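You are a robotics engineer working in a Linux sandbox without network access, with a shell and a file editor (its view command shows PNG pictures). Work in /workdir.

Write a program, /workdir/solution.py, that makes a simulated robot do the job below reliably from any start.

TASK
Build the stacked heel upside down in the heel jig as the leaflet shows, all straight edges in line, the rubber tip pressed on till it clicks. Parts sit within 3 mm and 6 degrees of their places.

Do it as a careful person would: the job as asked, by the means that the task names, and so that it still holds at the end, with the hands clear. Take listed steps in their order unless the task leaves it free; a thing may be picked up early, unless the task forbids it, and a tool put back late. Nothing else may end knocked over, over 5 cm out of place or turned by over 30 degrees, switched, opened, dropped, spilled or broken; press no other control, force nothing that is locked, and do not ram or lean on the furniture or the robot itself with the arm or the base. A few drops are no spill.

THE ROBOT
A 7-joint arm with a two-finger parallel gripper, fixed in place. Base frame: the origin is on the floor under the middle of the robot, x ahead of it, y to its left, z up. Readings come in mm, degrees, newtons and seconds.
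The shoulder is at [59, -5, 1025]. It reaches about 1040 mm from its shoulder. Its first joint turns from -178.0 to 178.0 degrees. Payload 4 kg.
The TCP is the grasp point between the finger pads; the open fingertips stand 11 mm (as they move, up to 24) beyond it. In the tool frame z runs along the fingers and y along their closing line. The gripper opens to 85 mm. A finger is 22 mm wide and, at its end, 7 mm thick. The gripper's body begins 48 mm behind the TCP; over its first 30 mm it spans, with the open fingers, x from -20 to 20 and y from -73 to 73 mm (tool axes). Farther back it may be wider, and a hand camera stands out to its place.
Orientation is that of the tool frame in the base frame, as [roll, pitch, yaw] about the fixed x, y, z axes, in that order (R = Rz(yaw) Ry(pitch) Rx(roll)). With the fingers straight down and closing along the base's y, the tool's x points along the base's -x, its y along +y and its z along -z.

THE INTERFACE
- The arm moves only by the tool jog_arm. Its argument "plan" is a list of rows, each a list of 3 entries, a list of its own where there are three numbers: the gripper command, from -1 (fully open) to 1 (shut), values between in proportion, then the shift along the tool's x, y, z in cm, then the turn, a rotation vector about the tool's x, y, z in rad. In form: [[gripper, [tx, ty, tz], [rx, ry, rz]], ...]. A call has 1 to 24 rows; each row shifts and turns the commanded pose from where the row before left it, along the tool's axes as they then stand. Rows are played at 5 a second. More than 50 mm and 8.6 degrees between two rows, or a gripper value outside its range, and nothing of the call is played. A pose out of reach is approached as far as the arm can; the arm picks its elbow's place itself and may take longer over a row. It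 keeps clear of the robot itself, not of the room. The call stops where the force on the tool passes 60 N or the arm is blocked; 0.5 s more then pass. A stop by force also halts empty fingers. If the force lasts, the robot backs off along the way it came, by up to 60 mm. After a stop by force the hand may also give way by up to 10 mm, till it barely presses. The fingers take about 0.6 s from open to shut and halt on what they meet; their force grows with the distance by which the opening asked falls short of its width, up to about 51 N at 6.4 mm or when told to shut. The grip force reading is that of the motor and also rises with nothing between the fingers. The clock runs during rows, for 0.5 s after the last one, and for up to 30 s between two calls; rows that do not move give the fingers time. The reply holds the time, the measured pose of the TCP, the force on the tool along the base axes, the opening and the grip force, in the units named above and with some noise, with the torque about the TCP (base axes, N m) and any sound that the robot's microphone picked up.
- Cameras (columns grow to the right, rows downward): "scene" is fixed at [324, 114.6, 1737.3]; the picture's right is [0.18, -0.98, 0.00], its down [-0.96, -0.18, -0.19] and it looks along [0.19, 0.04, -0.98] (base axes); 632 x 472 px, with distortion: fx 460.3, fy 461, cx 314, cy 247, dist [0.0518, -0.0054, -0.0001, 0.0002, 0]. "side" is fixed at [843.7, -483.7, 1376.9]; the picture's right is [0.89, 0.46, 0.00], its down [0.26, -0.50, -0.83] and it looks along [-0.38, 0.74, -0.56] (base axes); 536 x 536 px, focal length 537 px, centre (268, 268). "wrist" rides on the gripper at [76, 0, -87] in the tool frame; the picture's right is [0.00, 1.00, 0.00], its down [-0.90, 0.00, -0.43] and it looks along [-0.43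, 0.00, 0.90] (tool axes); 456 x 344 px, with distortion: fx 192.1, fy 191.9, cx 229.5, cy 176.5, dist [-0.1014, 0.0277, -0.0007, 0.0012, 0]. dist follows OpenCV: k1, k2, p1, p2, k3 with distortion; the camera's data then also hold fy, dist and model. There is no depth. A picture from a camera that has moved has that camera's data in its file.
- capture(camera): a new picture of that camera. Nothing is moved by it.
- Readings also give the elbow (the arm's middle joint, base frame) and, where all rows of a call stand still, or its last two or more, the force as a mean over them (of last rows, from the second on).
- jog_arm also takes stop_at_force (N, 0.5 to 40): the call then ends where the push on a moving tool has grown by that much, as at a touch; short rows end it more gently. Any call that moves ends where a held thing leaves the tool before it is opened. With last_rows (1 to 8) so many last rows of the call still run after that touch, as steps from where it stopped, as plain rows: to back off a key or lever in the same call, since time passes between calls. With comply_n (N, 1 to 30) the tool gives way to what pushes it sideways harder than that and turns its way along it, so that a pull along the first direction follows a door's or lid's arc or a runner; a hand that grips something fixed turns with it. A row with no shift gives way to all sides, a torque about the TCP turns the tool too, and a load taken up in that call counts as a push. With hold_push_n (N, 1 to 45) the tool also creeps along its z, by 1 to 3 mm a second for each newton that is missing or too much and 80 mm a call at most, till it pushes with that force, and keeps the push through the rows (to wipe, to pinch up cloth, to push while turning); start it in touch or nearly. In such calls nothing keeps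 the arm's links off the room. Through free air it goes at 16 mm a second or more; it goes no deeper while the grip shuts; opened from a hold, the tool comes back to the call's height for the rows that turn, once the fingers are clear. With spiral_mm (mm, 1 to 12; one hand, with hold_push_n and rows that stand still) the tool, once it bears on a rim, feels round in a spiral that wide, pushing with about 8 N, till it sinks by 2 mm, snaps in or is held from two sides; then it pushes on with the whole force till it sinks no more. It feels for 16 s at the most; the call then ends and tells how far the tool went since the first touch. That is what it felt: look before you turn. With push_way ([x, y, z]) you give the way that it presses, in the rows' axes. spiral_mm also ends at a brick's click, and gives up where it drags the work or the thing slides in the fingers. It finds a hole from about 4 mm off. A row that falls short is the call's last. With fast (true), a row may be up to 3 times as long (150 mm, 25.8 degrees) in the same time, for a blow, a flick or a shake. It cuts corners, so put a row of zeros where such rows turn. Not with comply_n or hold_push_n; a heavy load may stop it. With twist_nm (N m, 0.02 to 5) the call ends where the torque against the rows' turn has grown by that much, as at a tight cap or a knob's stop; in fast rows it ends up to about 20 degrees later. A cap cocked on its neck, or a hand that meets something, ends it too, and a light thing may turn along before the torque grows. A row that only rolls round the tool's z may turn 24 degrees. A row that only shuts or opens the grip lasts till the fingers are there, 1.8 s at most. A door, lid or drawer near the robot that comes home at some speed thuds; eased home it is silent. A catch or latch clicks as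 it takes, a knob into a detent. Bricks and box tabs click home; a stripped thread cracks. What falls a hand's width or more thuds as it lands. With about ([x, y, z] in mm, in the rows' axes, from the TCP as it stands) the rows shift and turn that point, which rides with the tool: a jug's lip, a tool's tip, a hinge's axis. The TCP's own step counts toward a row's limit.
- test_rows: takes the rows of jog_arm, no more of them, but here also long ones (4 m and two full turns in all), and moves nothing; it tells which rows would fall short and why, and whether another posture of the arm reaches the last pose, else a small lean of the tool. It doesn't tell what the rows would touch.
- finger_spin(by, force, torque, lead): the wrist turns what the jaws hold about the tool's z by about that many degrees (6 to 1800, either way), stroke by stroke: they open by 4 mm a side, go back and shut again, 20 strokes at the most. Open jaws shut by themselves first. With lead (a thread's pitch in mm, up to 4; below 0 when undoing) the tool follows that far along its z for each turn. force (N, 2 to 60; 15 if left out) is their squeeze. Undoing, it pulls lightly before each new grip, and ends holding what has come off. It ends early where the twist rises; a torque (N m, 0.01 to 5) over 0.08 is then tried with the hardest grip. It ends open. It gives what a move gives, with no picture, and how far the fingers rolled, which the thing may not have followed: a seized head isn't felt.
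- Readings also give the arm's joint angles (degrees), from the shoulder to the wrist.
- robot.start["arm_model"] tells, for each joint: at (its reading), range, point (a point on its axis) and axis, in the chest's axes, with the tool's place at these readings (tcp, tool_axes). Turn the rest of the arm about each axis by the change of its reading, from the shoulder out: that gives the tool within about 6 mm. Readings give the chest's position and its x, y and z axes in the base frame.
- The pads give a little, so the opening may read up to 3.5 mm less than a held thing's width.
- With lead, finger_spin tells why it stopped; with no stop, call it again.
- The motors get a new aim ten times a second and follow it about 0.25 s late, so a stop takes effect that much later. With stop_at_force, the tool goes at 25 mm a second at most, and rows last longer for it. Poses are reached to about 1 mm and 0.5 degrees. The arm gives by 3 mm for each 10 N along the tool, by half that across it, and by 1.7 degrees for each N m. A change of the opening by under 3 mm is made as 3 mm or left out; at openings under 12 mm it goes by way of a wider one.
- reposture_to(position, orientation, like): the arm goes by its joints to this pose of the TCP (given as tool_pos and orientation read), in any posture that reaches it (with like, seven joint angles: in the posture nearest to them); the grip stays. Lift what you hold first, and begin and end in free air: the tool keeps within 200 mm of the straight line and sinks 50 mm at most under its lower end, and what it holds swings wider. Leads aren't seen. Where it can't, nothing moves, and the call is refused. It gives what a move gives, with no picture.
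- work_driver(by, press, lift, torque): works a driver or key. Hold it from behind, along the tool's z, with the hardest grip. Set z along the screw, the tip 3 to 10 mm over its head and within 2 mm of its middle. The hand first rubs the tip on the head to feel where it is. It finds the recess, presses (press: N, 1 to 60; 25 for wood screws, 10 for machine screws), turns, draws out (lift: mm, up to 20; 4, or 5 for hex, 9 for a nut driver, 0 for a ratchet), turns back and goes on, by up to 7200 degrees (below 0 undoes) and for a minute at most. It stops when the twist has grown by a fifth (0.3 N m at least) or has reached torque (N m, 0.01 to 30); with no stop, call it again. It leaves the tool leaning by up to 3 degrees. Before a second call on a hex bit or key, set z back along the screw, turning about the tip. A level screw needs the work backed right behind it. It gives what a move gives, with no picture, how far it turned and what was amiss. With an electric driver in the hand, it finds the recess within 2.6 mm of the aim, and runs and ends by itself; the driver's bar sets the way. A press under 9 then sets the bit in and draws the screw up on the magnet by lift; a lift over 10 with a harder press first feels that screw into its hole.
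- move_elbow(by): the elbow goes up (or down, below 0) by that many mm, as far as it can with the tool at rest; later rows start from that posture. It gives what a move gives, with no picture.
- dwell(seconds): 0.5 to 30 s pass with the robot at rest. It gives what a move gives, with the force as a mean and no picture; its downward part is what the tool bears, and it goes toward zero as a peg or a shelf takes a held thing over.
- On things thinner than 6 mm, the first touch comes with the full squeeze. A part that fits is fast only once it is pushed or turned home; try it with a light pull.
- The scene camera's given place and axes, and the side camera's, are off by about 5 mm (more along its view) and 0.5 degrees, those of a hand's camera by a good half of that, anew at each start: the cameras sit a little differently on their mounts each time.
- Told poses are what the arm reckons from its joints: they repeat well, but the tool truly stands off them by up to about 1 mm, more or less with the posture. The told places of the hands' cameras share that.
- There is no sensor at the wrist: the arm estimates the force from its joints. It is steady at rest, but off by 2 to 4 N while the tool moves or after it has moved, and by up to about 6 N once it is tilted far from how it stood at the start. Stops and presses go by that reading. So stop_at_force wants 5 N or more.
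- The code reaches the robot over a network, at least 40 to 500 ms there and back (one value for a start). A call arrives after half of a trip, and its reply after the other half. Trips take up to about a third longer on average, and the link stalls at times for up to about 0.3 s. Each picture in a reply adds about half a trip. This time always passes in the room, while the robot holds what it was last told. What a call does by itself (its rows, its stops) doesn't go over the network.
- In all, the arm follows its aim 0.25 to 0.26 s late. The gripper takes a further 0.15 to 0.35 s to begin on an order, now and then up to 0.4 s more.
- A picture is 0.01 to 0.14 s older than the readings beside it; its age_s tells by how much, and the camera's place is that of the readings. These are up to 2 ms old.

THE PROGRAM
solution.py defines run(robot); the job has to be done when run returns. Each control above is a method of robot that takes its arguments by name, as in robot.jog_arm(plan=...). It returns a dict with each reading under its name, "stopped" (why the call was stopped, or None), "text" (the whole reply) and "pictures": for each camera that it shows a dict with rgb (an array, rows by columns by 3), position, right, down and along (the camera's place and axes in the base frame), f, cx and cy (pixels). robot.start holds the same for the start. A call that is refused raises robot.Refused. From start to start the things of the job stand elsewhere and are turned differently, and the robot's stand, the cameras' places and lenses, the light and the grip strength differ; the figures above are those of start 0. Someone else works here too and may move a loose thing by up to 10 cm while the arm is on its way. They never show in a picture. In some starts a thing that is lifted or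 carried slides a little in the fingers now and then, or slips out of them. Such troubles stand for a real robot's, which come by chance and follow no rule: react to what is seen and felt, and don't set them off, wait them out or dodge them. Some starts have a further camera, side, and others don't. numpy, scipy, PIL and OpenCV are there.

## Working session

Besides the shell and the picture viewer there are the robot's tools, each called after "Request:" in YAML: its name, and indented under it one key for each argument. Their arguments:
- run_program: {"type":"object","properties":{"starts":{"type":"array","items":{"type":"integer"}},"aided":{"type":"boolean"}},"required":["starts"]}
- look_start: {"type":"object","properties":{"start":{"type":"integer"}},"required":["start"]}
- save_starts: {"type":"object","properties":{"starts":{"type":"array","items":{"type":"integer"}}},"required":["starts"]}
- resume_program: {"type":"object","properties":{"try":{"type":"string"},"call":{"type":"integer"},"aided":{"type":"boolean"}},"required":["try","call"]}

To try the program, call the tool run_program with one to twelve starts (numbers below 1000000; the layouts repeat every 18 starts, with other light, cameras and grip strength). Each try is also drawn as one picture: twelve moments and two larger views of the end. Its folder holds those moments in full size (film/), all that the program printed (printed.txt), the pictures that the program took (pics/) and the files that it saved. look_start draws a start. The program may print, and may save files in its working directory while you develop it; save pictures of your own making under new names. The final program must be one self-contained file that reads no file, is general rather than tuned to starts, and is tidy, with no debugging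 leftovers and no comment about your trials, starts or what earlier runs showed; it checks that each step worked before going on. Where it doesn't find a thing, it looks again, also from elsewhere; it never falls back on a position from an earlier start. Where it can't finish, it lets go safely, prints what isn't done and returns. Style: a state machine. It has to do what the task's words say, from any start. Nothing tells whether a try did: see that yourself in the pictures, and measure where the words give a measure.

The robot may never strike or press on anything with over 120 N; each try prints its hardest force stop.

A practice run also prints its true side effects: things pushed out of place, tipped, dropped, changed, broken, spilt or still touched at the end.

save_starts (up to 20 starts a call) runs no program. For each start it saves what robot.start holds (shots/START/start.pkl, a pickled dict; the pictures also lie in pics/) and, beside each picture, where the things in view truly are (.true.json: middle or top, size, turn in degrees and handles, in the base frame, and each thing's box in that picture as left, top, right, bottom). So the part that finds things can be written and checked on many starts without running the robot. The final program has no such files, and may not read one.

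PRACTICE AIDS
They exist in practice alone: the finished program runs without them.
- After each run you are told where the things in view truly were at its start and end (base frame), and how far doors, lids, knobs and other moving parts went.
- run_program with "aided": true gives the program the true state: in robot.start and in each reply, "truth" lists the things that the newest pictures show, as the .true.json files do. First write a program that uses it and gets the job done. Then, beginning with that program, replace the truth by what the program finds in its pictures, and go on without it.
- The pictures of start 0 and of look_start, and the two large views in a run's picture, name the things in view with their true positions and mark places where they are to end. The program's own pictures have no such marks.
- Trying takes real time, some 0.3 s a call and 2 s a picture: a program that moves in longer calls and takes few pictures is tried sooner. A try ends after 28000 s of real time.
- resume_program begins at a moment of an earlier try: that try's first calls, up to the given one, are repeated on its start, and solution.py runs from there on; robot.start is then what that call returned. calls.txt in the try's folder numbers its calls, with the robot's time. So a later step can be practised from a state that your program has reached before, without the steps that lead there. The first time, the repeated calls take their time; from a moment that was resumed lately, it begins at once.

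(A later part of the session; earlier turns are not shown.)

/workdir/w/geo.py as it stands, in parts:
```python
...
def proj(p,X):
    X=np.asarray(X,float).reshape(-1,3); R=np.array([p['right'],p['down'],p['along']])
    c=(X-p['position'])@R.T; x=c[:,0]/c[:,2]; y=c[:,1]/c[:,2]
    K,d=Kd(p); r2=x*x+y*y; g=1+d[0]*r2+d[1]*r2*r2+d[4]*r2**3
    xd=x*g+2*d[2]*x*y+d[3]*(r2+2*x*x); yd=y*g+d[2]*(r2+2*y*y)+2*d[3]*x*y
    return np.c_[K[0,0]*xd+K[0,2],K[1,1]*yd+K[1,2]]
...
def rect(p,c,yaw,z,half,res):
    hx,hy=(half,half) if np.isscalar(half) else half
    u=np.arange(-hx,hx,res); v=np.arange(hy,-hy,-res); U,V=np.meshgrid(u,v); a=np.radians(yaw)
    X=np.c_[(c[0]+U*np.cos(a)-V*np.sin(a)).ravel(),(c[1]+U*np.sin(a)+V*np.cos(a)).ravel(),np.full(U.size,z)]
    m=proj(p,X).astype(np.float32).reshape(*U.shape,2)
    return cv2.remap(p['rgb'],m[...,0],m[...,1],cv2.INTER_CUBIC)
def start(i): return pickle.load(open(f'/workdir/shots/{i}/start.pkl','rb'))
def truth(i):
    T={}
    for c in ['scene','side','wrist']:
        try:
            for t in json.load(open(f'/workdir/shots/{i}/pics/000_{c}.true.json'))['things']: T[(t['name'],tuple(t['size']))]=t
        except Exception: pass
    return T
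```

```bash
cd /workdir; cat runs/006*/printed.txt | sed 's/None {}//; s/{.stopped in row.*//' | grep -v "^move.* 8[5-9].\. *\]" | cut -c1-200
```

```text
move [530. 220. 900.] [529.3, 220.3, 900.0] [-179.9, 0.0, -99.7] F [-0.8, 0.8, 0.3] M [-0.17, 0.12, 0.1] o 85.3 0.0 t 3.2 
==== 58
move [362.1 277.  830. ] [361.2, 276.7, 829.9] [179.8, 0.0, 85.3] F [0.1, 0.0, 0.3] M [-0.11, 0.24, 0.19] o 68.4 0.0 t 8.5 
cap hover58 [(58.0, [362.0, 278.0, 769.0], -5.0, 0)]
move [362.1 277.  776. ] [360.5, 276.4, 775.5] [180.0, 0.0, 85.0] F [-0.6, 0.0, 1.6] M [0.01, 0.07, 0.26] o 67.9 0.1 t 10.9 
move [362.1 277.  766. ] [361.0, 276.3, 766.2] [179.9, 0.0, 85.1] F [0.4, -0.5, 1.4] M [0.12, 0.2, 0.09] o 67.9 0.1 t 12.2 
cap pre58 [(58.0, [362.0, 278.0, 769.0], -5.0, 0)]
grip [361.3, 276.5, 766.6] [179.9, -0.1, 85.0] F [0.5, -0.4, 3.3] M [0.13, 0.22, 0.04] o 58.0 50.5 t 15.1 
cap held58 [(58.0, [362.0, 278.0, 769.0], -5.0, 0)]
move [362.1 277.  800. ] [361.6, 276.0, 800.3] [179.9, -0.1, 85.0] F [0.4, 0.6, -0.7] M [-0.26, 0.12, 0.18] o 58.0 50.7 t 17.2 
cap up58 [(58.0, [362.0, 278.0, 803.0], -5.0, 0)]
cap high58 [(58.0, [619.0, 224.0, 883.0], -45.0, 0)]
move [619.  222.7 788. ] [617.8, 222.5, 787.6] [180.0, -0.1, 45.4] F [0.3, 0.3, 0.7] M [-0.09, 0.18, 0.32] o 58.0 50.2 t 24.9 
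cap low58 [(58.0, [619.0, 224.0, 791.0], -45.0, 0)]
move [619.  222.7 773. ] [618.6, 222.8, 778.6] [180.0, -0.1, 45.4] F [0.5, -0.4, 1.1] M [-0.01, 0.19, 0.22] o 58.0 50.6 t 28.1 stopped in row 6: the force on 
cap down58 [(58.0, [620.0, 225.0, 781.0], -45.0, 0)]
top 766.6214329463924
grip [618.7, 222.9, 778.6] [-180.0, -0.1, 44.9] F [0.5, -0.2, 0.9] M [-0.08, 0.16, 0.24] o 68.4 0.0 t 30.4 
cap after58 [(58.0, [620.0, 225.0, 781.0], -46.0, 0)]
cap afternadir58 []
==== 54
move [450.6 182.4 830. ] [450.2, 183.4, 830.2] [-180.0, 0.0, 156.0] F [0.8, 0.7, -0.3] M [-0.08, 0.22, 0.18] o 64.4 0.1 t 39.5 
cap hover54 [(54.0, [448.0, 183.0, 744.0], 66.0, 0)]
move [450.6 182.4 771. ] [450.4, 182.3, 771.2] [180.0, 0.0, 155.7] F [-0.6, 0.5, 0.6] M [-0.15, -0.06, 0.17] o 64.4 0.1 t 42.5 
move [450.6 182.4 761. ] [450.7, 182.7, 761.8] [180.0, -0.1, 155.7] F [-0.8, 0.4, 0.6] M [-0.1, -0.04, 0.37] o 64.4 0.0 t 43.9 
cap pre54 [(54.0, [448.0, 183.0, 744.0], 66.0, 0)]
grip [450.7, 182.7, 761.9] [180.0, 0.0, 155.7] F [-0.8, 0.5, 0.7] M [-0.1, -0.02, 0.36] o 53.9 50.4 t 46.8 
cap held54 [(54.0, [448.0, 184.0, 744.0], 66.0, 0)]
move [450.6 182.4 800. ] [450.1, 183.3, 799.9] [180.0, 0.0, 155.7] F [0.1, 0.3, 0.9] M [-0.15, 0.14, 0.15] o 53.9 50.4 t 49.7 
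cap up54 [(54.0, [448.0, 184.0, 782.0], 66.0, 0)]
cap high54 [(58.0, [620.0, 225.0, 781.0], -46.0, 0), (54.0, [619.0, 223.0, 863.0], -45.0, 0)]
move [617.7 221.4 836. ] [617.4, 221.0, 836.8] [179.7, 0.2, 44.9] F [-0.6, -0.4, -0.1] M [0.04, -0.06, 0.21] o 53.9 50.7 t 58.7 
cap low54 [(58.0, [620.0, 225.0, 781.0], -46.0, 0), (54.0, [619.0, 223.0, 819.0], -45.0, 0)]
offset (1, 0) zz 836.0291665038935
move [618.4 220.7 836. ] [617.6, 219.8, 836.3] [179.7, 0.2, 44.8] F [-0.8, -0.7, -0.3] M [0.14, -0.06, 0.18] o 53.9 50.0 t 60.6 
move [618.4 220.7 821. ] [618.1, 220.1, 821.3] [179.7, 0.2, 44.9] F [-0.6, -0.4, 0.7] M [0.05, 0.04, 0.13] o 53.9 50.7 t 63.2 
move [618.4 220.7 836. ] [618.3, 219.9, 836.1] [179.8, 0.2, 44.8] F [-1.0, -1.3, -0.4] M [0.12, -0.04, 0.11] o 53.9 50.8 t 64.0 
offset (-1, 0) zz 836.0291665038935
move [617.  222.1 836. ] [616.6, 221.1, 836.5] [179.7, 0.2, 44.9] F [-0.4, -1.1, 0.0] M [0.03, 0.22, 0.1] o 53.9 50.2 t 64.8 
move [617.  222.1 821. ] [616.6, 222.0, 821.5] [179.7, 0.2, 44.9] F [-0.2, -0.5, 0.1] M [0.01, 0.14, 0.24] o 53.9 50.7 t 67.4 
move [617.  222.1 836. ] [616.8, 221.7, 836.3] [179.8, 0.2, 44.8] F [0.2, -0.8, 0.5] M [0.19, 0.07, 0.22] o 53.9 50.8 t 68.2 
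offset (0, 1) zz 836.0291665038935
move [618.4 222.1 836. ] [618.2, 221.2, 836.7] [179.7, 0.2, 44.8] F [0.6, -1.1, 0.2] M [0.15, 0.19, 0.18] o 53.9 50.8 t 68.9 
move [618.4 222.1 821. ] [617.9, 221.7, 821.3] [179.7, 0.2, 44.9] F [-0.1, -1.3, 0.0] M [0.16, 0.17, 0.26] o 53.9 50.3 t 71.5 
move [618.4 222.1 836. ] [617.6, 221.5, 836.3] [179.8, 0.2, 44.8] F [0.1, 0.1, -0.1] M [0.08, -0.01, 0.12] o 53.9 50.7 t 72.3 
offset (0, -1) zz 836.0291665038935
move [617.  220.7 836. ] [616.2, 220.0, 836.1] [179.7, 0.2, 44.8] F [0.3, 0.3, 0.2] M [-0.18, 0.21, 0.1] o 53.9 50.5 t 73.0 
move [617.  220.7 821. ] [617.2, 220.3, 821.0] [179.8, 0.2, 44.9] F [0.1, 1.4, 0.5] M [-0.29, 0.13, 0.14] o 53.9 50.2 t 75.6 
move [617.  220.7 836. ] [616.4, 219.8, 835.9] [179.8, 0.2, 44.8] F [0.2, 1.6, 0.3] M [-0.23, 0.11, 0.02] o 53.9 50.9 t 76.4 
offset (2, 0) zz 836.0291665038935
move [619.1 220.  836. ] [619.0, 219.3, 836.1] [179.8, 0.2, 44.8] F [0.2, 1.2, -0.2] M [-0.16, 0.26, 0.17] o 53.9 50.6 t 77.1 
move [619.1 220.  821. ] [619.3, 219.6, 832.3] [179.7, 0.2, 44.9] F [0.4, 1.2, 0.8] M [-0.28, 0.06, 0.1] o 53.9 50.6 t 79.3 stopped in row 8: the force on 
move [619.1 220.  836. ] [618.7, 219.9, 835.9] [-179.9, -0.1, 44.9] F [-0.3, 1.5, -0.3] M [-0.19, 0.02, 0.19] o 53.9 50.4 t 80.2 
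offset (-2, 0) zz 836.0291665038935
move [616.3 222.8 836. ] [615.8, 222.5, 835.6] [-179.9, -0.1, 44.9] F [-0.8, 0.8, -0.1] M [-0.17, 0.02, 0.18] o 53.9 50.8 t 81.0 
move [616.3 222.8 821. ] [616.6, 222.6, 832.2] [-179.9, -0.1, 44.9] F [-1.1, 0.7, 1.0] M [-0.03, -0.06, 0.14] o 53.9 50.3 t 83.1 stopped in row 8: the force on 
move [616.3 222.8 836. ] [615.2, 222.1, 835.4] [-179.8, -0.1, 44.9] F [-1.0, 0.4, 0.4] M [-0.07, 0.01, 0.11] o 53.9 50.9 t 83.9 
offset (0, 2) zz 836.0291665038935
move [619.1 222.8 836. ] [618.3, 223.3, 835.5] [-179.8, -0.1, 44.9] F [-1.7, 0.6, -0.2] M [-0.16, -0.05, 0.05] o 53.9 50.2 t 84.7 
move [619.1 222.8 821. ] [618.7, 223.4, 832.1] [-179.9, -0.1, 44.9] F [-1.4, 1.0, 0.6] M [-0.27, -0.08, 0.11] o 53.9 50.8 t 86.8 stopped in row 8: the force on 
move [619.1 222.8 836. ] [618.7, 221.9, 835.6] [-179.8, -0.1, 44.9] F [-0.6, 1.0, -0.5] M [-0.13, 0.01, 0.07] o 53.9 50.6 t 87.6 
offset (0, -2) zz 836.0291665038935
move [616.3 220.  836. ] [616.2, 219.2, 835.8] [-179.8, -0.1, 44.9] F [-0.5, 1.6, -0.5] M [-0.26, 0.13, 0.19] o 53.9 50.5 t 88.5 
move [616.3 220.  821. ] [615.2, 219.1, 820.5] [-179.8, -0.1, 44.9] F [0.2, 0.8, 0.6] M [-0.06, 0.25, 0.12] o 53.9 51.1 t 91.1 
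move [616.3 220.  836. ] [615.6, 218.9, 835.4] [-179.8, 0.0, 44.9] F [-1.2, 0.6, -0.1] M [-0.16, 0.05, 0.16] o 53.9 50.1 t 91.9 
offset (3, 0) zz 836.0291665038935
move [619.8 219.3 836. ] [619.5, 218.9, 835.9] [-179.8, -0.1, 44.8] F [0.1, 1.2, 0.6] M [-0.47, 0.09, 0.34] o 53.9 50.1 t 92.6 
move [619.8 219.3 821. ] [619.4, 218.5, 832.4] [-179.9, -0.1, 44.9] F [0.3, 1.3, 1.0] M [-0.27, 0.18, 0.07] o 53.9 50.8 t 94.7 stopped in row 7: the force on 
move [619.8 219.3 836. ] [620.1, 219.0, 835.7] [179.7, 0.2, 45.4] F [-0.1, 0.5, -0.1] M [-0.18, 0.12, 0.07] o 53.9 50.6 t 95.6 
offset (-3, 0) zz 836.0291665038935
move [615.6 223.5 836. ] [615.3, 223.9, 835.6] [179.7, 0.3, 45.4] F [0.0, 0.5, -0.4] M [-0.14, 0.02, 0.11] o 53.9 50.5 t 96.4 
move [615.6 223.5 821. ] [615.9, 224.2, 832.0] [179.8, 0.2, 45.4] F [0.6, 0.6, 1.0] M [0.01, 0.15, 0.18] o 53.9 50.3 t 98.4 stopped in row 7: the force on 
move [615.6 223.5 836. ] [615.1, 223.0, 836.4] [-179.8, -0.1, 44.9] F [-0.4, 0.3, 0.2] M [-0.03, 0.05, 0.22] o 53.9 51.0 t 99.2 
offset (0, 3) zz 836.0291665038935
move [619.8 223.5 836. ] [619.0, 222.9, 835.9] [-179.8, 0.0, 44.9] F [0.1, 0.4, 0.7] M [-0.17, 0.19, 0.15] o 53.9 50.8 t 100.0 
move [619.8 223.5 821. ] [619.9, 222.9, 832.3] [-179.9, 0.0, 44.9] F [0.5, 0.8, 1.9] M [-0.01, 0.3, 0.13] o 53.9 50.7 t 102.0 stopped in row 8: the force on 
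move [619.8 223.5 836. ] [619.3, 223.9, 835.5] [-179.8, -0.1, 44.9] F [0.8, 0.4, 0.4] M [-0.06, 0.19, 0.12] o 53.9 50.8 t 102.8 
offset (0, -3) zz 836.0291665038935
move [615.6 219.3 836. ] [614.6, 219.1, 835.8] [-179.8, -0.1, 44.9] F [0.9, 0.8, 0.5] M [-0.12, 0.21, 0.15] o 53.9 50.3 t 103.6 
move [615.6 219.3 821. ] [615.4, 218.8, 820.4] [-179.8, 0.0, 44.9] F [-0.9, 1.0, 0.1] M [-0.16, 0.02, 0.17] o 53.9 50.4 t 106.2 
move [615.6 219.3 836. ] [615.0, 219.3, 835.7] [-179.8, -0.1, 44.9] F [0.2, 0.1, -0.4] M [-0.01, 0.21, -0.05] o 53.9 50.7 t 106.9 
move [617.7 221.4 836. ] [617.4, 221.3, 835.8] [-179.8, -0.1, 44.9] F [0.7, 0.2, 0.0] M [-0.01, 0.29, 0.15] o 53.9 50.8 t 107.7 
cap lowagain [(58.0, [618.0, 223.0, 781.0], -45.0, 0), (54.0, [619.0, 223.0, 818.0], -45.0, 1)]
move [617.7 221.4 782.7] [617.8, 221.0, 832.1] [-179.8, 0.0, 44.9] F [0.6, -0.1, 0.4] M [-0.1, 0.19, 0.11] o 53.9 50.4 t 110.5 stopped in row 5: the force on 
cap down54 [(58.0, [618.0, 223.0, 781.0], -45.0, 0), (54.0, [618.0, 223.0, 814.0], -45.0, 1)]
top 818.9708334961065
grip [616.7, 220.9, 832.0] [-179.8, -0.1, 44.9] F [1.1, -0.1, -0.1] M [0.01, 0.2, 0.23] o 63.5 0.0 t 112.9 
cap after54 [(58.0, [619.0, 223.0, 781.0], -44.0, 0)]
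cap afternadir54 [(52.0, [539.0, 138.0, 744.0], 128.0, 0)]
==== 52
move [539.7 138.4 830. ] [539.7, 139.5, 829.6] [179.7, 0.0, 127.5] F [0.1, 0.4, 0.8] M [-0.03, 0.27, 0.22] o 63.5 0.0 t 121.0 
cap hover52 [(52.0, [539.0, 138.0, 744.0], 128.0, 0)]
move [539.7 138.4 771. ] [539.0, 139.7, 770.0] [179.8, 0.0, 127.4] F [1.3, -0.5, 0.8] M [0.03, 0.29, 0.11] o 63.5 0.1 t 123.3 
move [539.7 138.4 761. ] [538.8, 139.7, 760.7] [179.8, 0.0, 127.4] F [0.1, -0.3, 0.8] M [-0.11, 0.27, 0.2] o 63.5 0.1 t 124.7 
cap pre52 [(52.0, [539.0, 138.0, 744.0], 128.0, 0)]
grip [539.2, 139.7, 761.2] [179.8, 0.0, 127.4] F [-0.1, -0.6, 3.5] M [-0.12, 0.31, 0.17] o 53.9 51.1 t 127.6 
cap held52 [(52.0, [540.0, 139.0, 744.0], 128.0, 0)]
move [539.7 138.4 800. ] [539.0, 138.7, 799.6] [179.8, 0.0, 127.4] F [-1.0, 0.7, -0.2] M [-0.11, -0.17, 0.12] o 53.9 51.0 t 129.7 
cap up52 [(52.0, [540.0, 138.0, 782.0], 128.0, 0)]
cap high52 [(58.0, [619.0, 223.0, 781.0], -44.0, 0), (52.0, [617.0, 223.0, 864.0], -45.0, 0)]
move [618.2 221.9 836. ] [617.7, 222.1, 836.6] [179.9, -0.1, -45.1] F [-1.3, 0.7, 0.5] M [-0.01, -0.05, 0.23] o 53.9 50.6 t 140.3 
cap low52 [(58.0, [619.0, 223.0, 781.0], -44.0, 0), (52.0, [617.0, 223.0, 820.0], -45.0, 0)]
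move [618.2 221.9 835. ] [617.8, 222.1, 835.7] [179.9, -0.1, -45.1] F [-1.0, 0.5, 0.5] M [0.08, -0.09, 0.36] o 53.9 51.4 t 142.3 
cap down52 [(58.0, [619.0, 223.0, 781.0], -44.0, 0), (52.0, [617.0, 223.0, 819.0], -45.0, 0)]
top 822.7708334961064
grip [617.8, 222.1, 835.8] [179.9, -0.1, -45.1] F [-1.1, 0.5, 0.7] M [0.07, -0.08, 0.35] o 64.4 0.0 t 144.6 
cap after52 [(58.0, [619.0, 222.0, 781.0], -45.0, 0)]
cap afternadir52 []
==== 50
move [583.7  50.4 830. ] [583.5, 51.4, 831.7] [-180.0, -0.1, 23.3] F [-1.0, -0.5, 0.0] M [0.17, -0.03, 0.15] o 60.3 0.1 t 151.3 
cap hover50 [(50.0, [581.0, 49.0, 744.0], 113.0, 0)]
move [583.7  50.4 771.8] [582.7, 50.5, 772.7] [180.0, 0.0, 23.1] F [-0.1, 0.2, 1.8] M [-0.18, 0.15, 0.16] o 60.3 0.0 t 153.7 
move [583.7  50.4 761.8] [583.2, 50.4, 762.8] [180.0, -0.1, 23.1] F [-0.3, 0.7, 1.5] M [-0.04, 0.12, 0.22] o 60.3 0.1 t 155.2 
cap pre50 [(50.0, [581.0, 49.0, 744.0], 113.0, 0)]
grip [583.4, 50.4, 763.2] [179.9, -0.1, 23.1] F [-0.4, 0.7, 1.5] M [-0.05, 0.11, 0.23] o 49.9 50.5 t 158.0 
cap held50 [(50.0, [581.0, 50.0, 744.0], 113.0, 0)]
move [583.7  50.4 800. ] [583.0, 50.6, 801.5] [180.0, -0.1, 23.1] F [-0.5, 1.0, 0.2] M [-0.2, 0.0, 0.22] o 49.9 50.5 t 160.3 
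cap up50 [(50.0, [581.0, 50.0, 782.0], 113.0, 0)]
cap high50 [(58.0, [619.0, 222.0, 781.0], -45.0, 0), (50.0, [618.0, 223.0, 861.0], -46.0, 0)]
move [616.3 220.  836.8] [615.7, 220.6, 837.7] [-179.7, 0.1, -135.2] F [0.4, 0.8, 1.1] M [-0.14, 0.34, 0.25] o 49.9 49.7 t 170.6 
cap low50 [(58.0, [619.0, 222.0, 781.0], -45.0, 0), (50.0, [617.0, 223.0, 818.0], -46.0, 0)]
move [616.3 220.  839.6] [616.8, 221.1, 840.8] [-179.7, 0.2, -135.2] F [0.6, 0.5, 0.2] M [-0.21, 0.22, 0.08] o 49.9 50.7 t 172.7 
cap down50 [(58.0, [619.0, 222.0, 781.0], -45.0, 0), (50.0, [618.0, 223.0, 821.0], -46.0, 0)]
top 826.5074866548058
grip [616.5, 221.0, 840.4] [-179.7, 0.1, -135.2] F [0.6, 0.4, 0.3] M [-0.2, 0.22, 0.08] o 59.7 0.1 t 175.1 
cap after50 [(58.0, [619.0, 222.0, 781.0], -45.0, 0)]
cap afternadir50 [(54.0, [669.0, 306.0, 744.0], 6.0, 180), (52.0, [657.0, 267.0, 758.0], 46.0, 167)]
==== 48
move [665.4 124.3 830. ] [665.6, 124.5, 831.0] [-179.8, 0.0, -57.8] F [0.9, 0.8, 1.2] M [-0.1, 0.18, 0.17] o 59.7 0.1 t 182.2 
cap hover48 [(48.0, [665.0, 123.0, 744.0], -148.0, 0)]
move [665.4 124.3 772.1] [664.9, 124.5, 773.3] [-179.9, 0.0, -57.9] F [1.0, 0.5, 0.5] M [-0.15, 0.32, 0.06] o 59.7 0.0 t 185.3 
move [665.4 124.3 762.1] [665.6, 124.6, 764.1] [-179.9, 0.0, -57.9] F [-0.5, -0.1, 0.8] M [-0.14, 0.06, 0.37] o 59.7 0.1 t 186.7 
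cap pre48 [(48.0, [665.0, 123.0, 744.0], -148.0, 0)]
grip [665.2, 124.8, 763.5] [-179.9, 0.0, -57.9] F [-0.6, 0.8, 0.8] M [-0.17, 0.06, 0.17] o 48.1 50.8 t 189.6 
cap held48 [(48.0, [666.0, 123.0, 744.0], -148.0, 0)]
move [665.4 124.3 800. ] [665.2, 124.7, 801.2] [-179.9, 0.0, -57.8] F [-1.1, 0.6, -0.5] M [-0.06, -0.03, 0.11] o 48.1 50.7 t 191.7 
cap up48 [(48.0, [666.0, 123.0, 782.0], -148.0, 0)]
cap high48 [(58.0, [619.0, 222.0, 781.0], -45.0, 0), (48.0, [617.0, 222.0, 862.0], -45.0, 0)]
move [615.7 219.4 837.1] [615.9, 219.6, 838.5] [179.7, -0.2, 45.0] F [1.0, 0.0, 0.6] M [-0.06, 0.36, 0.1] o 48.1 50.8 t 199.9 
cap low48 [(58.0, [619.0, 222.0, 781.0], -45.0, 0), (48.0, [617.0, 221.0, 819.0], -45.0, 0)]
move [615.7 219.4 843.7] [615.3, 219.3, 845.3] [179.7, -0.1, 45.0] F [1.5, -0.8, 0.1] M [0.22, 0.46, 0.19] o 48.1 50.6 t 202.3 
cap down48 [(58.0, [619.0, 222.0, 781.0], -45.0, 0), (48.0, [617.0, 221.0, 826.0], -45.0, 0)]
top 830.9573696447352
grip [615.4, 219.3, 845.1] [179.7, -0.1, 45.0] F [1.5, -0.8, 0.2] M [0.22, 0.46, 0.18] o 57.7 0.0 t 204.6 
cap after48 [(58.0, [619.0, 222.0, 781.0], -45.0, 0)]
cap afternadir48 []
cap b [(50.0, [703.0, 225.0, 753.0], -85.0, 158)]
move [720. 250. 800.] [720.4, 249.4, 802.5] [-179.9, 0.2, 40.1] F [0.7, 1.4, 0.8] M [-0.32, 0.22, 0.23] o 57.7 0.0 t 212.3 
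cap b [(50.0, [703.0, 225.0, 753.0], -85.0, 158)]
far 771.0 224.5
==== 46
move [742.5  81.8 830. ] [741.9, 81.3, 832.1] [-179.9, 0.2, 134.5] F [0.2, 0.4, -0.9] M [-0.08, 0.25, 0.15] o 57.7 0.0 t 216.6 
cap hover46 [(46.0, [741.0, 82.0, 745.0], 45.0, 0)]
move [742.5  81.8 772.5] [742.2, 81.3, 774.3] [-179.9, 0.2, 134.4] F [0.0, 1.4, 0.4] M [-0.09, 0.06, -0.06] o 57.7 0.0 t 219.1 
move [742.5  81.8 762.5] [742.4, 81.4, 764.2] [-179.9, 0.2, 134.4] F [-0.8, 0.3, 1.1] M [-0.08, -0.06, 0.21] o 57.7 0.0 t 220.5 
cap pre46 [(46.0, [741.0, 82.0, 745.0], 45.0, 0)]
grip [742.6, 81.5, 764.7] [-179.9, 0.2, 134.4] F [-0.7, 0.4, 1.2] M [-0.09, 0.03, 0.23] o 43.5 50.0 t 223.6 
cap held46 [(46.0, [742.0, 83.0, 745.0], 44.0, 0)]
move [742.5  81.8 800. ] [742.2, 81.9, 801.8] [-179.9, 0.2, 134.4] F [-2.0, 0.9, 0.0] M [-0.02, -0.12, 0.3] o 43.5 50.5 t 225.9 
cap up46 [(46.0, [741.0, 83.0, 782.0], 44.0, 0)]
cap high46 [(58.0, [619.0, 222.0, 781.0], -45.0, 0), (46.0, [615.0, 220.0, 861.0], -45.0, 1)]
move [615.  218.7 837.5] [614.8, 219.5, 837.6] [179.9, -0.1, 44.9] F [-1.3, -1.0, 0.9] M [0.11, -0.08, 0.19] o 45.2 51.0 t 234.7 
cap low46 [(58.0, [619.0, 222.0, 781.0], -45.0, 0), (46.0, [615.0, 220.0, 819.0], -45.0, 1)]
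move [615.  218.7 848.4] [615.0, 219.5, 848.9] [179.9, -0.1, 44.9] F [-0.3, 0.0, -0.3] M [0.09, 0.02, 0.03] o 46.1 51.2 t 237.5 
cap down46 [(58.0, [619.0, 222.0, 781.0], -45.0, 0), (46.0, [615.0, 220.0, 829.0], -45.0, 1)]
top 833.9277442494833
grip [614.8, 219.2, 848.4] [179.9, -0.1, 44.9] F [-0.3, -0.1, -0.2] M [0.12, 0.05, 0.03] o 56.3 0.1 t 239.8 
cap after46 [(58.0, [619.0, 222.0, 781.0], -45.0, 0)]
cap afternadir46 []
move [616.  219.7 853.2] [616.2, 220.0, 853.2] [180.0, -0.1, 44.8] F [0.0, 0.7, 1.0] M [-0.03, 0.12, 0.14] o 0.0 27.4 t 246.6 
dwell [616.2, 220.1, 853.1] [-179.9, -0.1, 44.8] F [0.0, 0.8, 1.0] M [-0.04, 0.13, 0.14] o 0.0 27.5 t 247.7 
move [616.  219.7 851.2] [616.2, 220.1, 851.1] [-179.9, 0.0, 44.8] F [0.4, 0.6, 1.2] M [-0.02, 0.22, 0.18] o 0.0 27.8 t 248.6 
move [616.  219.7 849.2] [616.2, 220.0, 849.3] [-179.9, 0.0, 44.8] F [0.1, 0.1, 0.9] M [0.09, 0.11, 0.35] o 0.0 27.8 t 249.5 
move [616.  219.7 847.2] [616.1, 220.1, 847.2] [-179.9, -0.1, 44.8] F [-0.1, 0.3, 0.9] M [-0.2, 0.22, 0.35] o 0.0 27.6 t 250.3 
move [616.  219.7 845.2] [616.2, 220.1, 846.2] [-179.9, -0.1, 44.8] F [-0.2, 0.5, 0.1] M [0.04, 0.09, 0.08] o 0.0 28.0 t 251.8 
move [616.  219.7 843.2] [616.2, 219.8, 843.9] [-179.9, 0.0, 44.8] F [0.1, -0.1, 0.3] M [0.05, 0.14, 0.14] o 0.0 27.6 t 252.6 
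move [616.  219.7 841.2] [615.3, 220.3, 841.4] [-179.9, 0.0, 44.9] F [0.0, -0.2, 0.3] M [0.18, 0.17, 0.25] o 0.0 27.7 t 253.3 
move [616.  219.7 839.2] [616.5, 220.0, 840.4] [-179.9, 0.0, 44.8] F [-0.4, -0.2, 0.3] M [0.13, 0.02, 0.18] o 0.0 27.8 t 254.1 
move [616.  219.7 837.2] [616.2, 219.8, 838.0] [-179.9, 0.0, 44.8] F [-0.5, -0.2, 0.3] M [0.01, 0.03, 0.25] o 0.0 27.9 t 254.8 
cap end [(58.0, [619.0, 222.0, 781.0], -45.0, 0)]
cap endside [(58.0, [619.0, 222.0, 781.0], -45.0, 0)]
```

```bash
cd /workdir; cat > w/a.py <<'E'
import pickle,cv2,numpy as np
L={r['tag']:r for r in pickle.load(open('runs/006_start0/log.pkl','rb'))}
tags=['high58','low58','after58','afternadir58','high54','low54','high52','low52','high50','low48','high46','low46']
ims=[]
for t in tags:
    im=L[t]['pictures']['wrist']['rgb'][...,::-1]
    im=im[20:200,130:330] if 'nadir' in t else im[120:300,130:330]
    im=cv2.resize(im,None,fx=2.4,fy=2.4,interpolation=cv2.INTER_CUBIC); cv2.putText(im,t,(5,20),0,.7,(0,255,255),2); ims.append(im)
cv2.imwrite('w/a.png',np.vstack([np.hstack(ims[i:i+4]) for i in range(0,12,4)]))
E
python3 w/a.py
```

```text
(no output)
```

View /workdir/w/a.png

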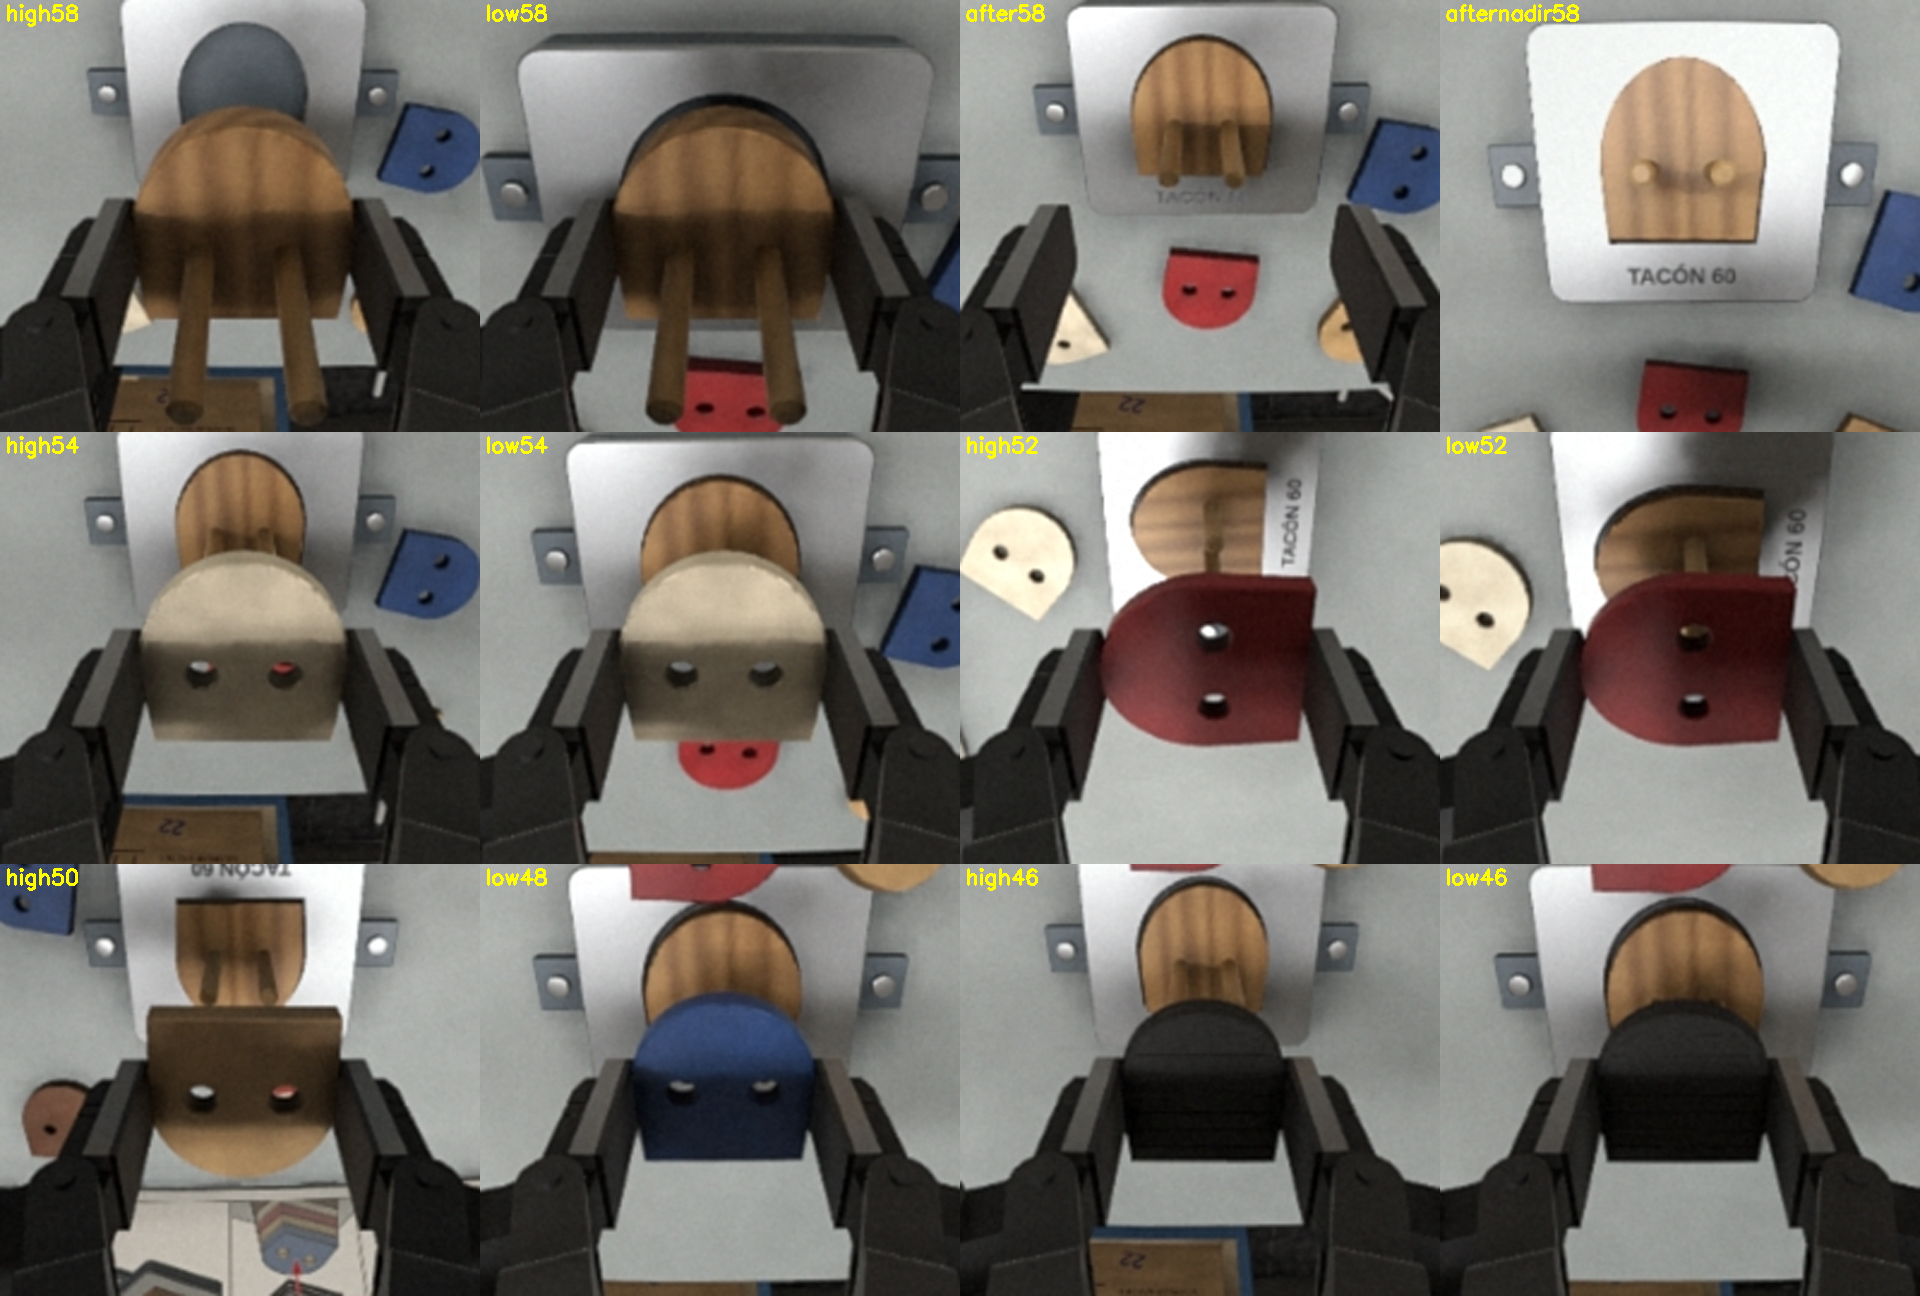

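View /workdir/runs/006_start0/film.png

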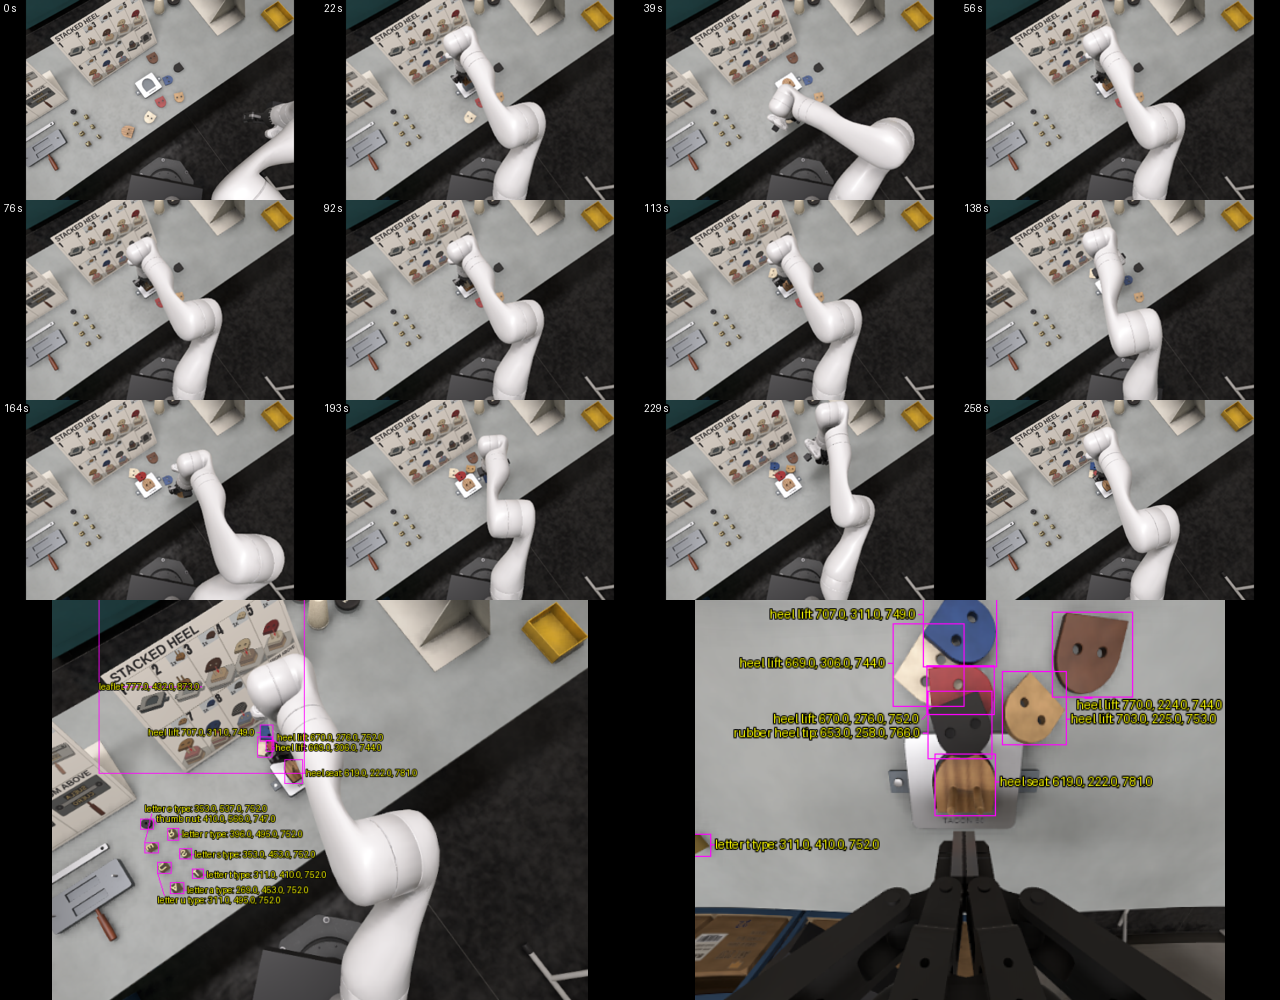

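```bash
cd /workdir; cat > w/a.py <<'E'
import sys; sys.path.insert(0,'w')
from geo import *
from scipy.spatial.transform import Rotation as Rot
ims=[]
for i,c in [(4,'side'),(2,'side'),(8,'side'),(10,'side'),(6,'scene'),(13,'scene'),(17,'scene'),(0,'side')]:
    s=start(i); p=s['pictures'][c]; R=Rot.from_euler('xyz',s['orientation'],degrees=True).as_matrix(); T=np.array(s['tool_pos'])
    u=proj(p,T+R@[20,0,-80])[0]; k=4; M=np.array([[k,0,230-k*u[0]],[0,k,280-k*u[1]]],float)
    im=cv2.warpAffine(p['rgb'],M,(460,560),flags=cv2.INTER_CUBIC); im=(255*(im/255.)**.6).astype(np.uint8)
    def box(lo,hi,col):
        import itertools
        P=np.array(list(itertools.product(*zip(lo,hi))),float); q=proj(p,T+P@R.T)*k+M[:,2]
        for a in range(8):
            for b in (1,2,4):
                if not a&b: cv2.line(im,tuple(q[a].astype(int)),tuple(q[a|b].astype(int)),col,1)
    box((-11,42.5,-26),(11,50,11),(255,0,0)); box((-11,-50,-26),(11,-42.5,11),(255,0,0)); box((-20,-73,-78),(20,73,-48),(0,255,0)); box((66,-10,-97),(86,10,-77),(255,255,0)); box((30,-45,-200),(90,45,-150),(0,255,255))
    ims.append(im)
cv2.imwrite('w/a.png',np.vstack([np.hstack(ims[:4]),np.hstack(ims[4:])])[...,::-1])
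ims=[]
for i in range(12):
    s=start(i); p=s['pictures']['scene']; T=truth(i); c=np.mean([t['centre'] for t in T.values() if 'heel' in t['name']],0)
    im=rect(p,(540,260),-45,740,(480,330),2).astype(np.float32)+2
    m=np.median(rect(p,c,-45,740,(200,100),2).reshape(-1,3),0); l=cv2.GaussianBlur(np.log(im/m),(0,0),1)
    ims.append(np.clip(np.dstack([128+500*(l[...,0]-l[...,1]),128+100*l.mean(2),128+500*(l[...,2]-l[...,1])]),0,255).astype(np.uint8))
cv2.imwrite('w/b.png',np.vstack([np.hstack(ims[i:i+4]) for i in (0,4,8)])[...,::-1])
E
python3 w/a.py
```

```text
(no output)
```

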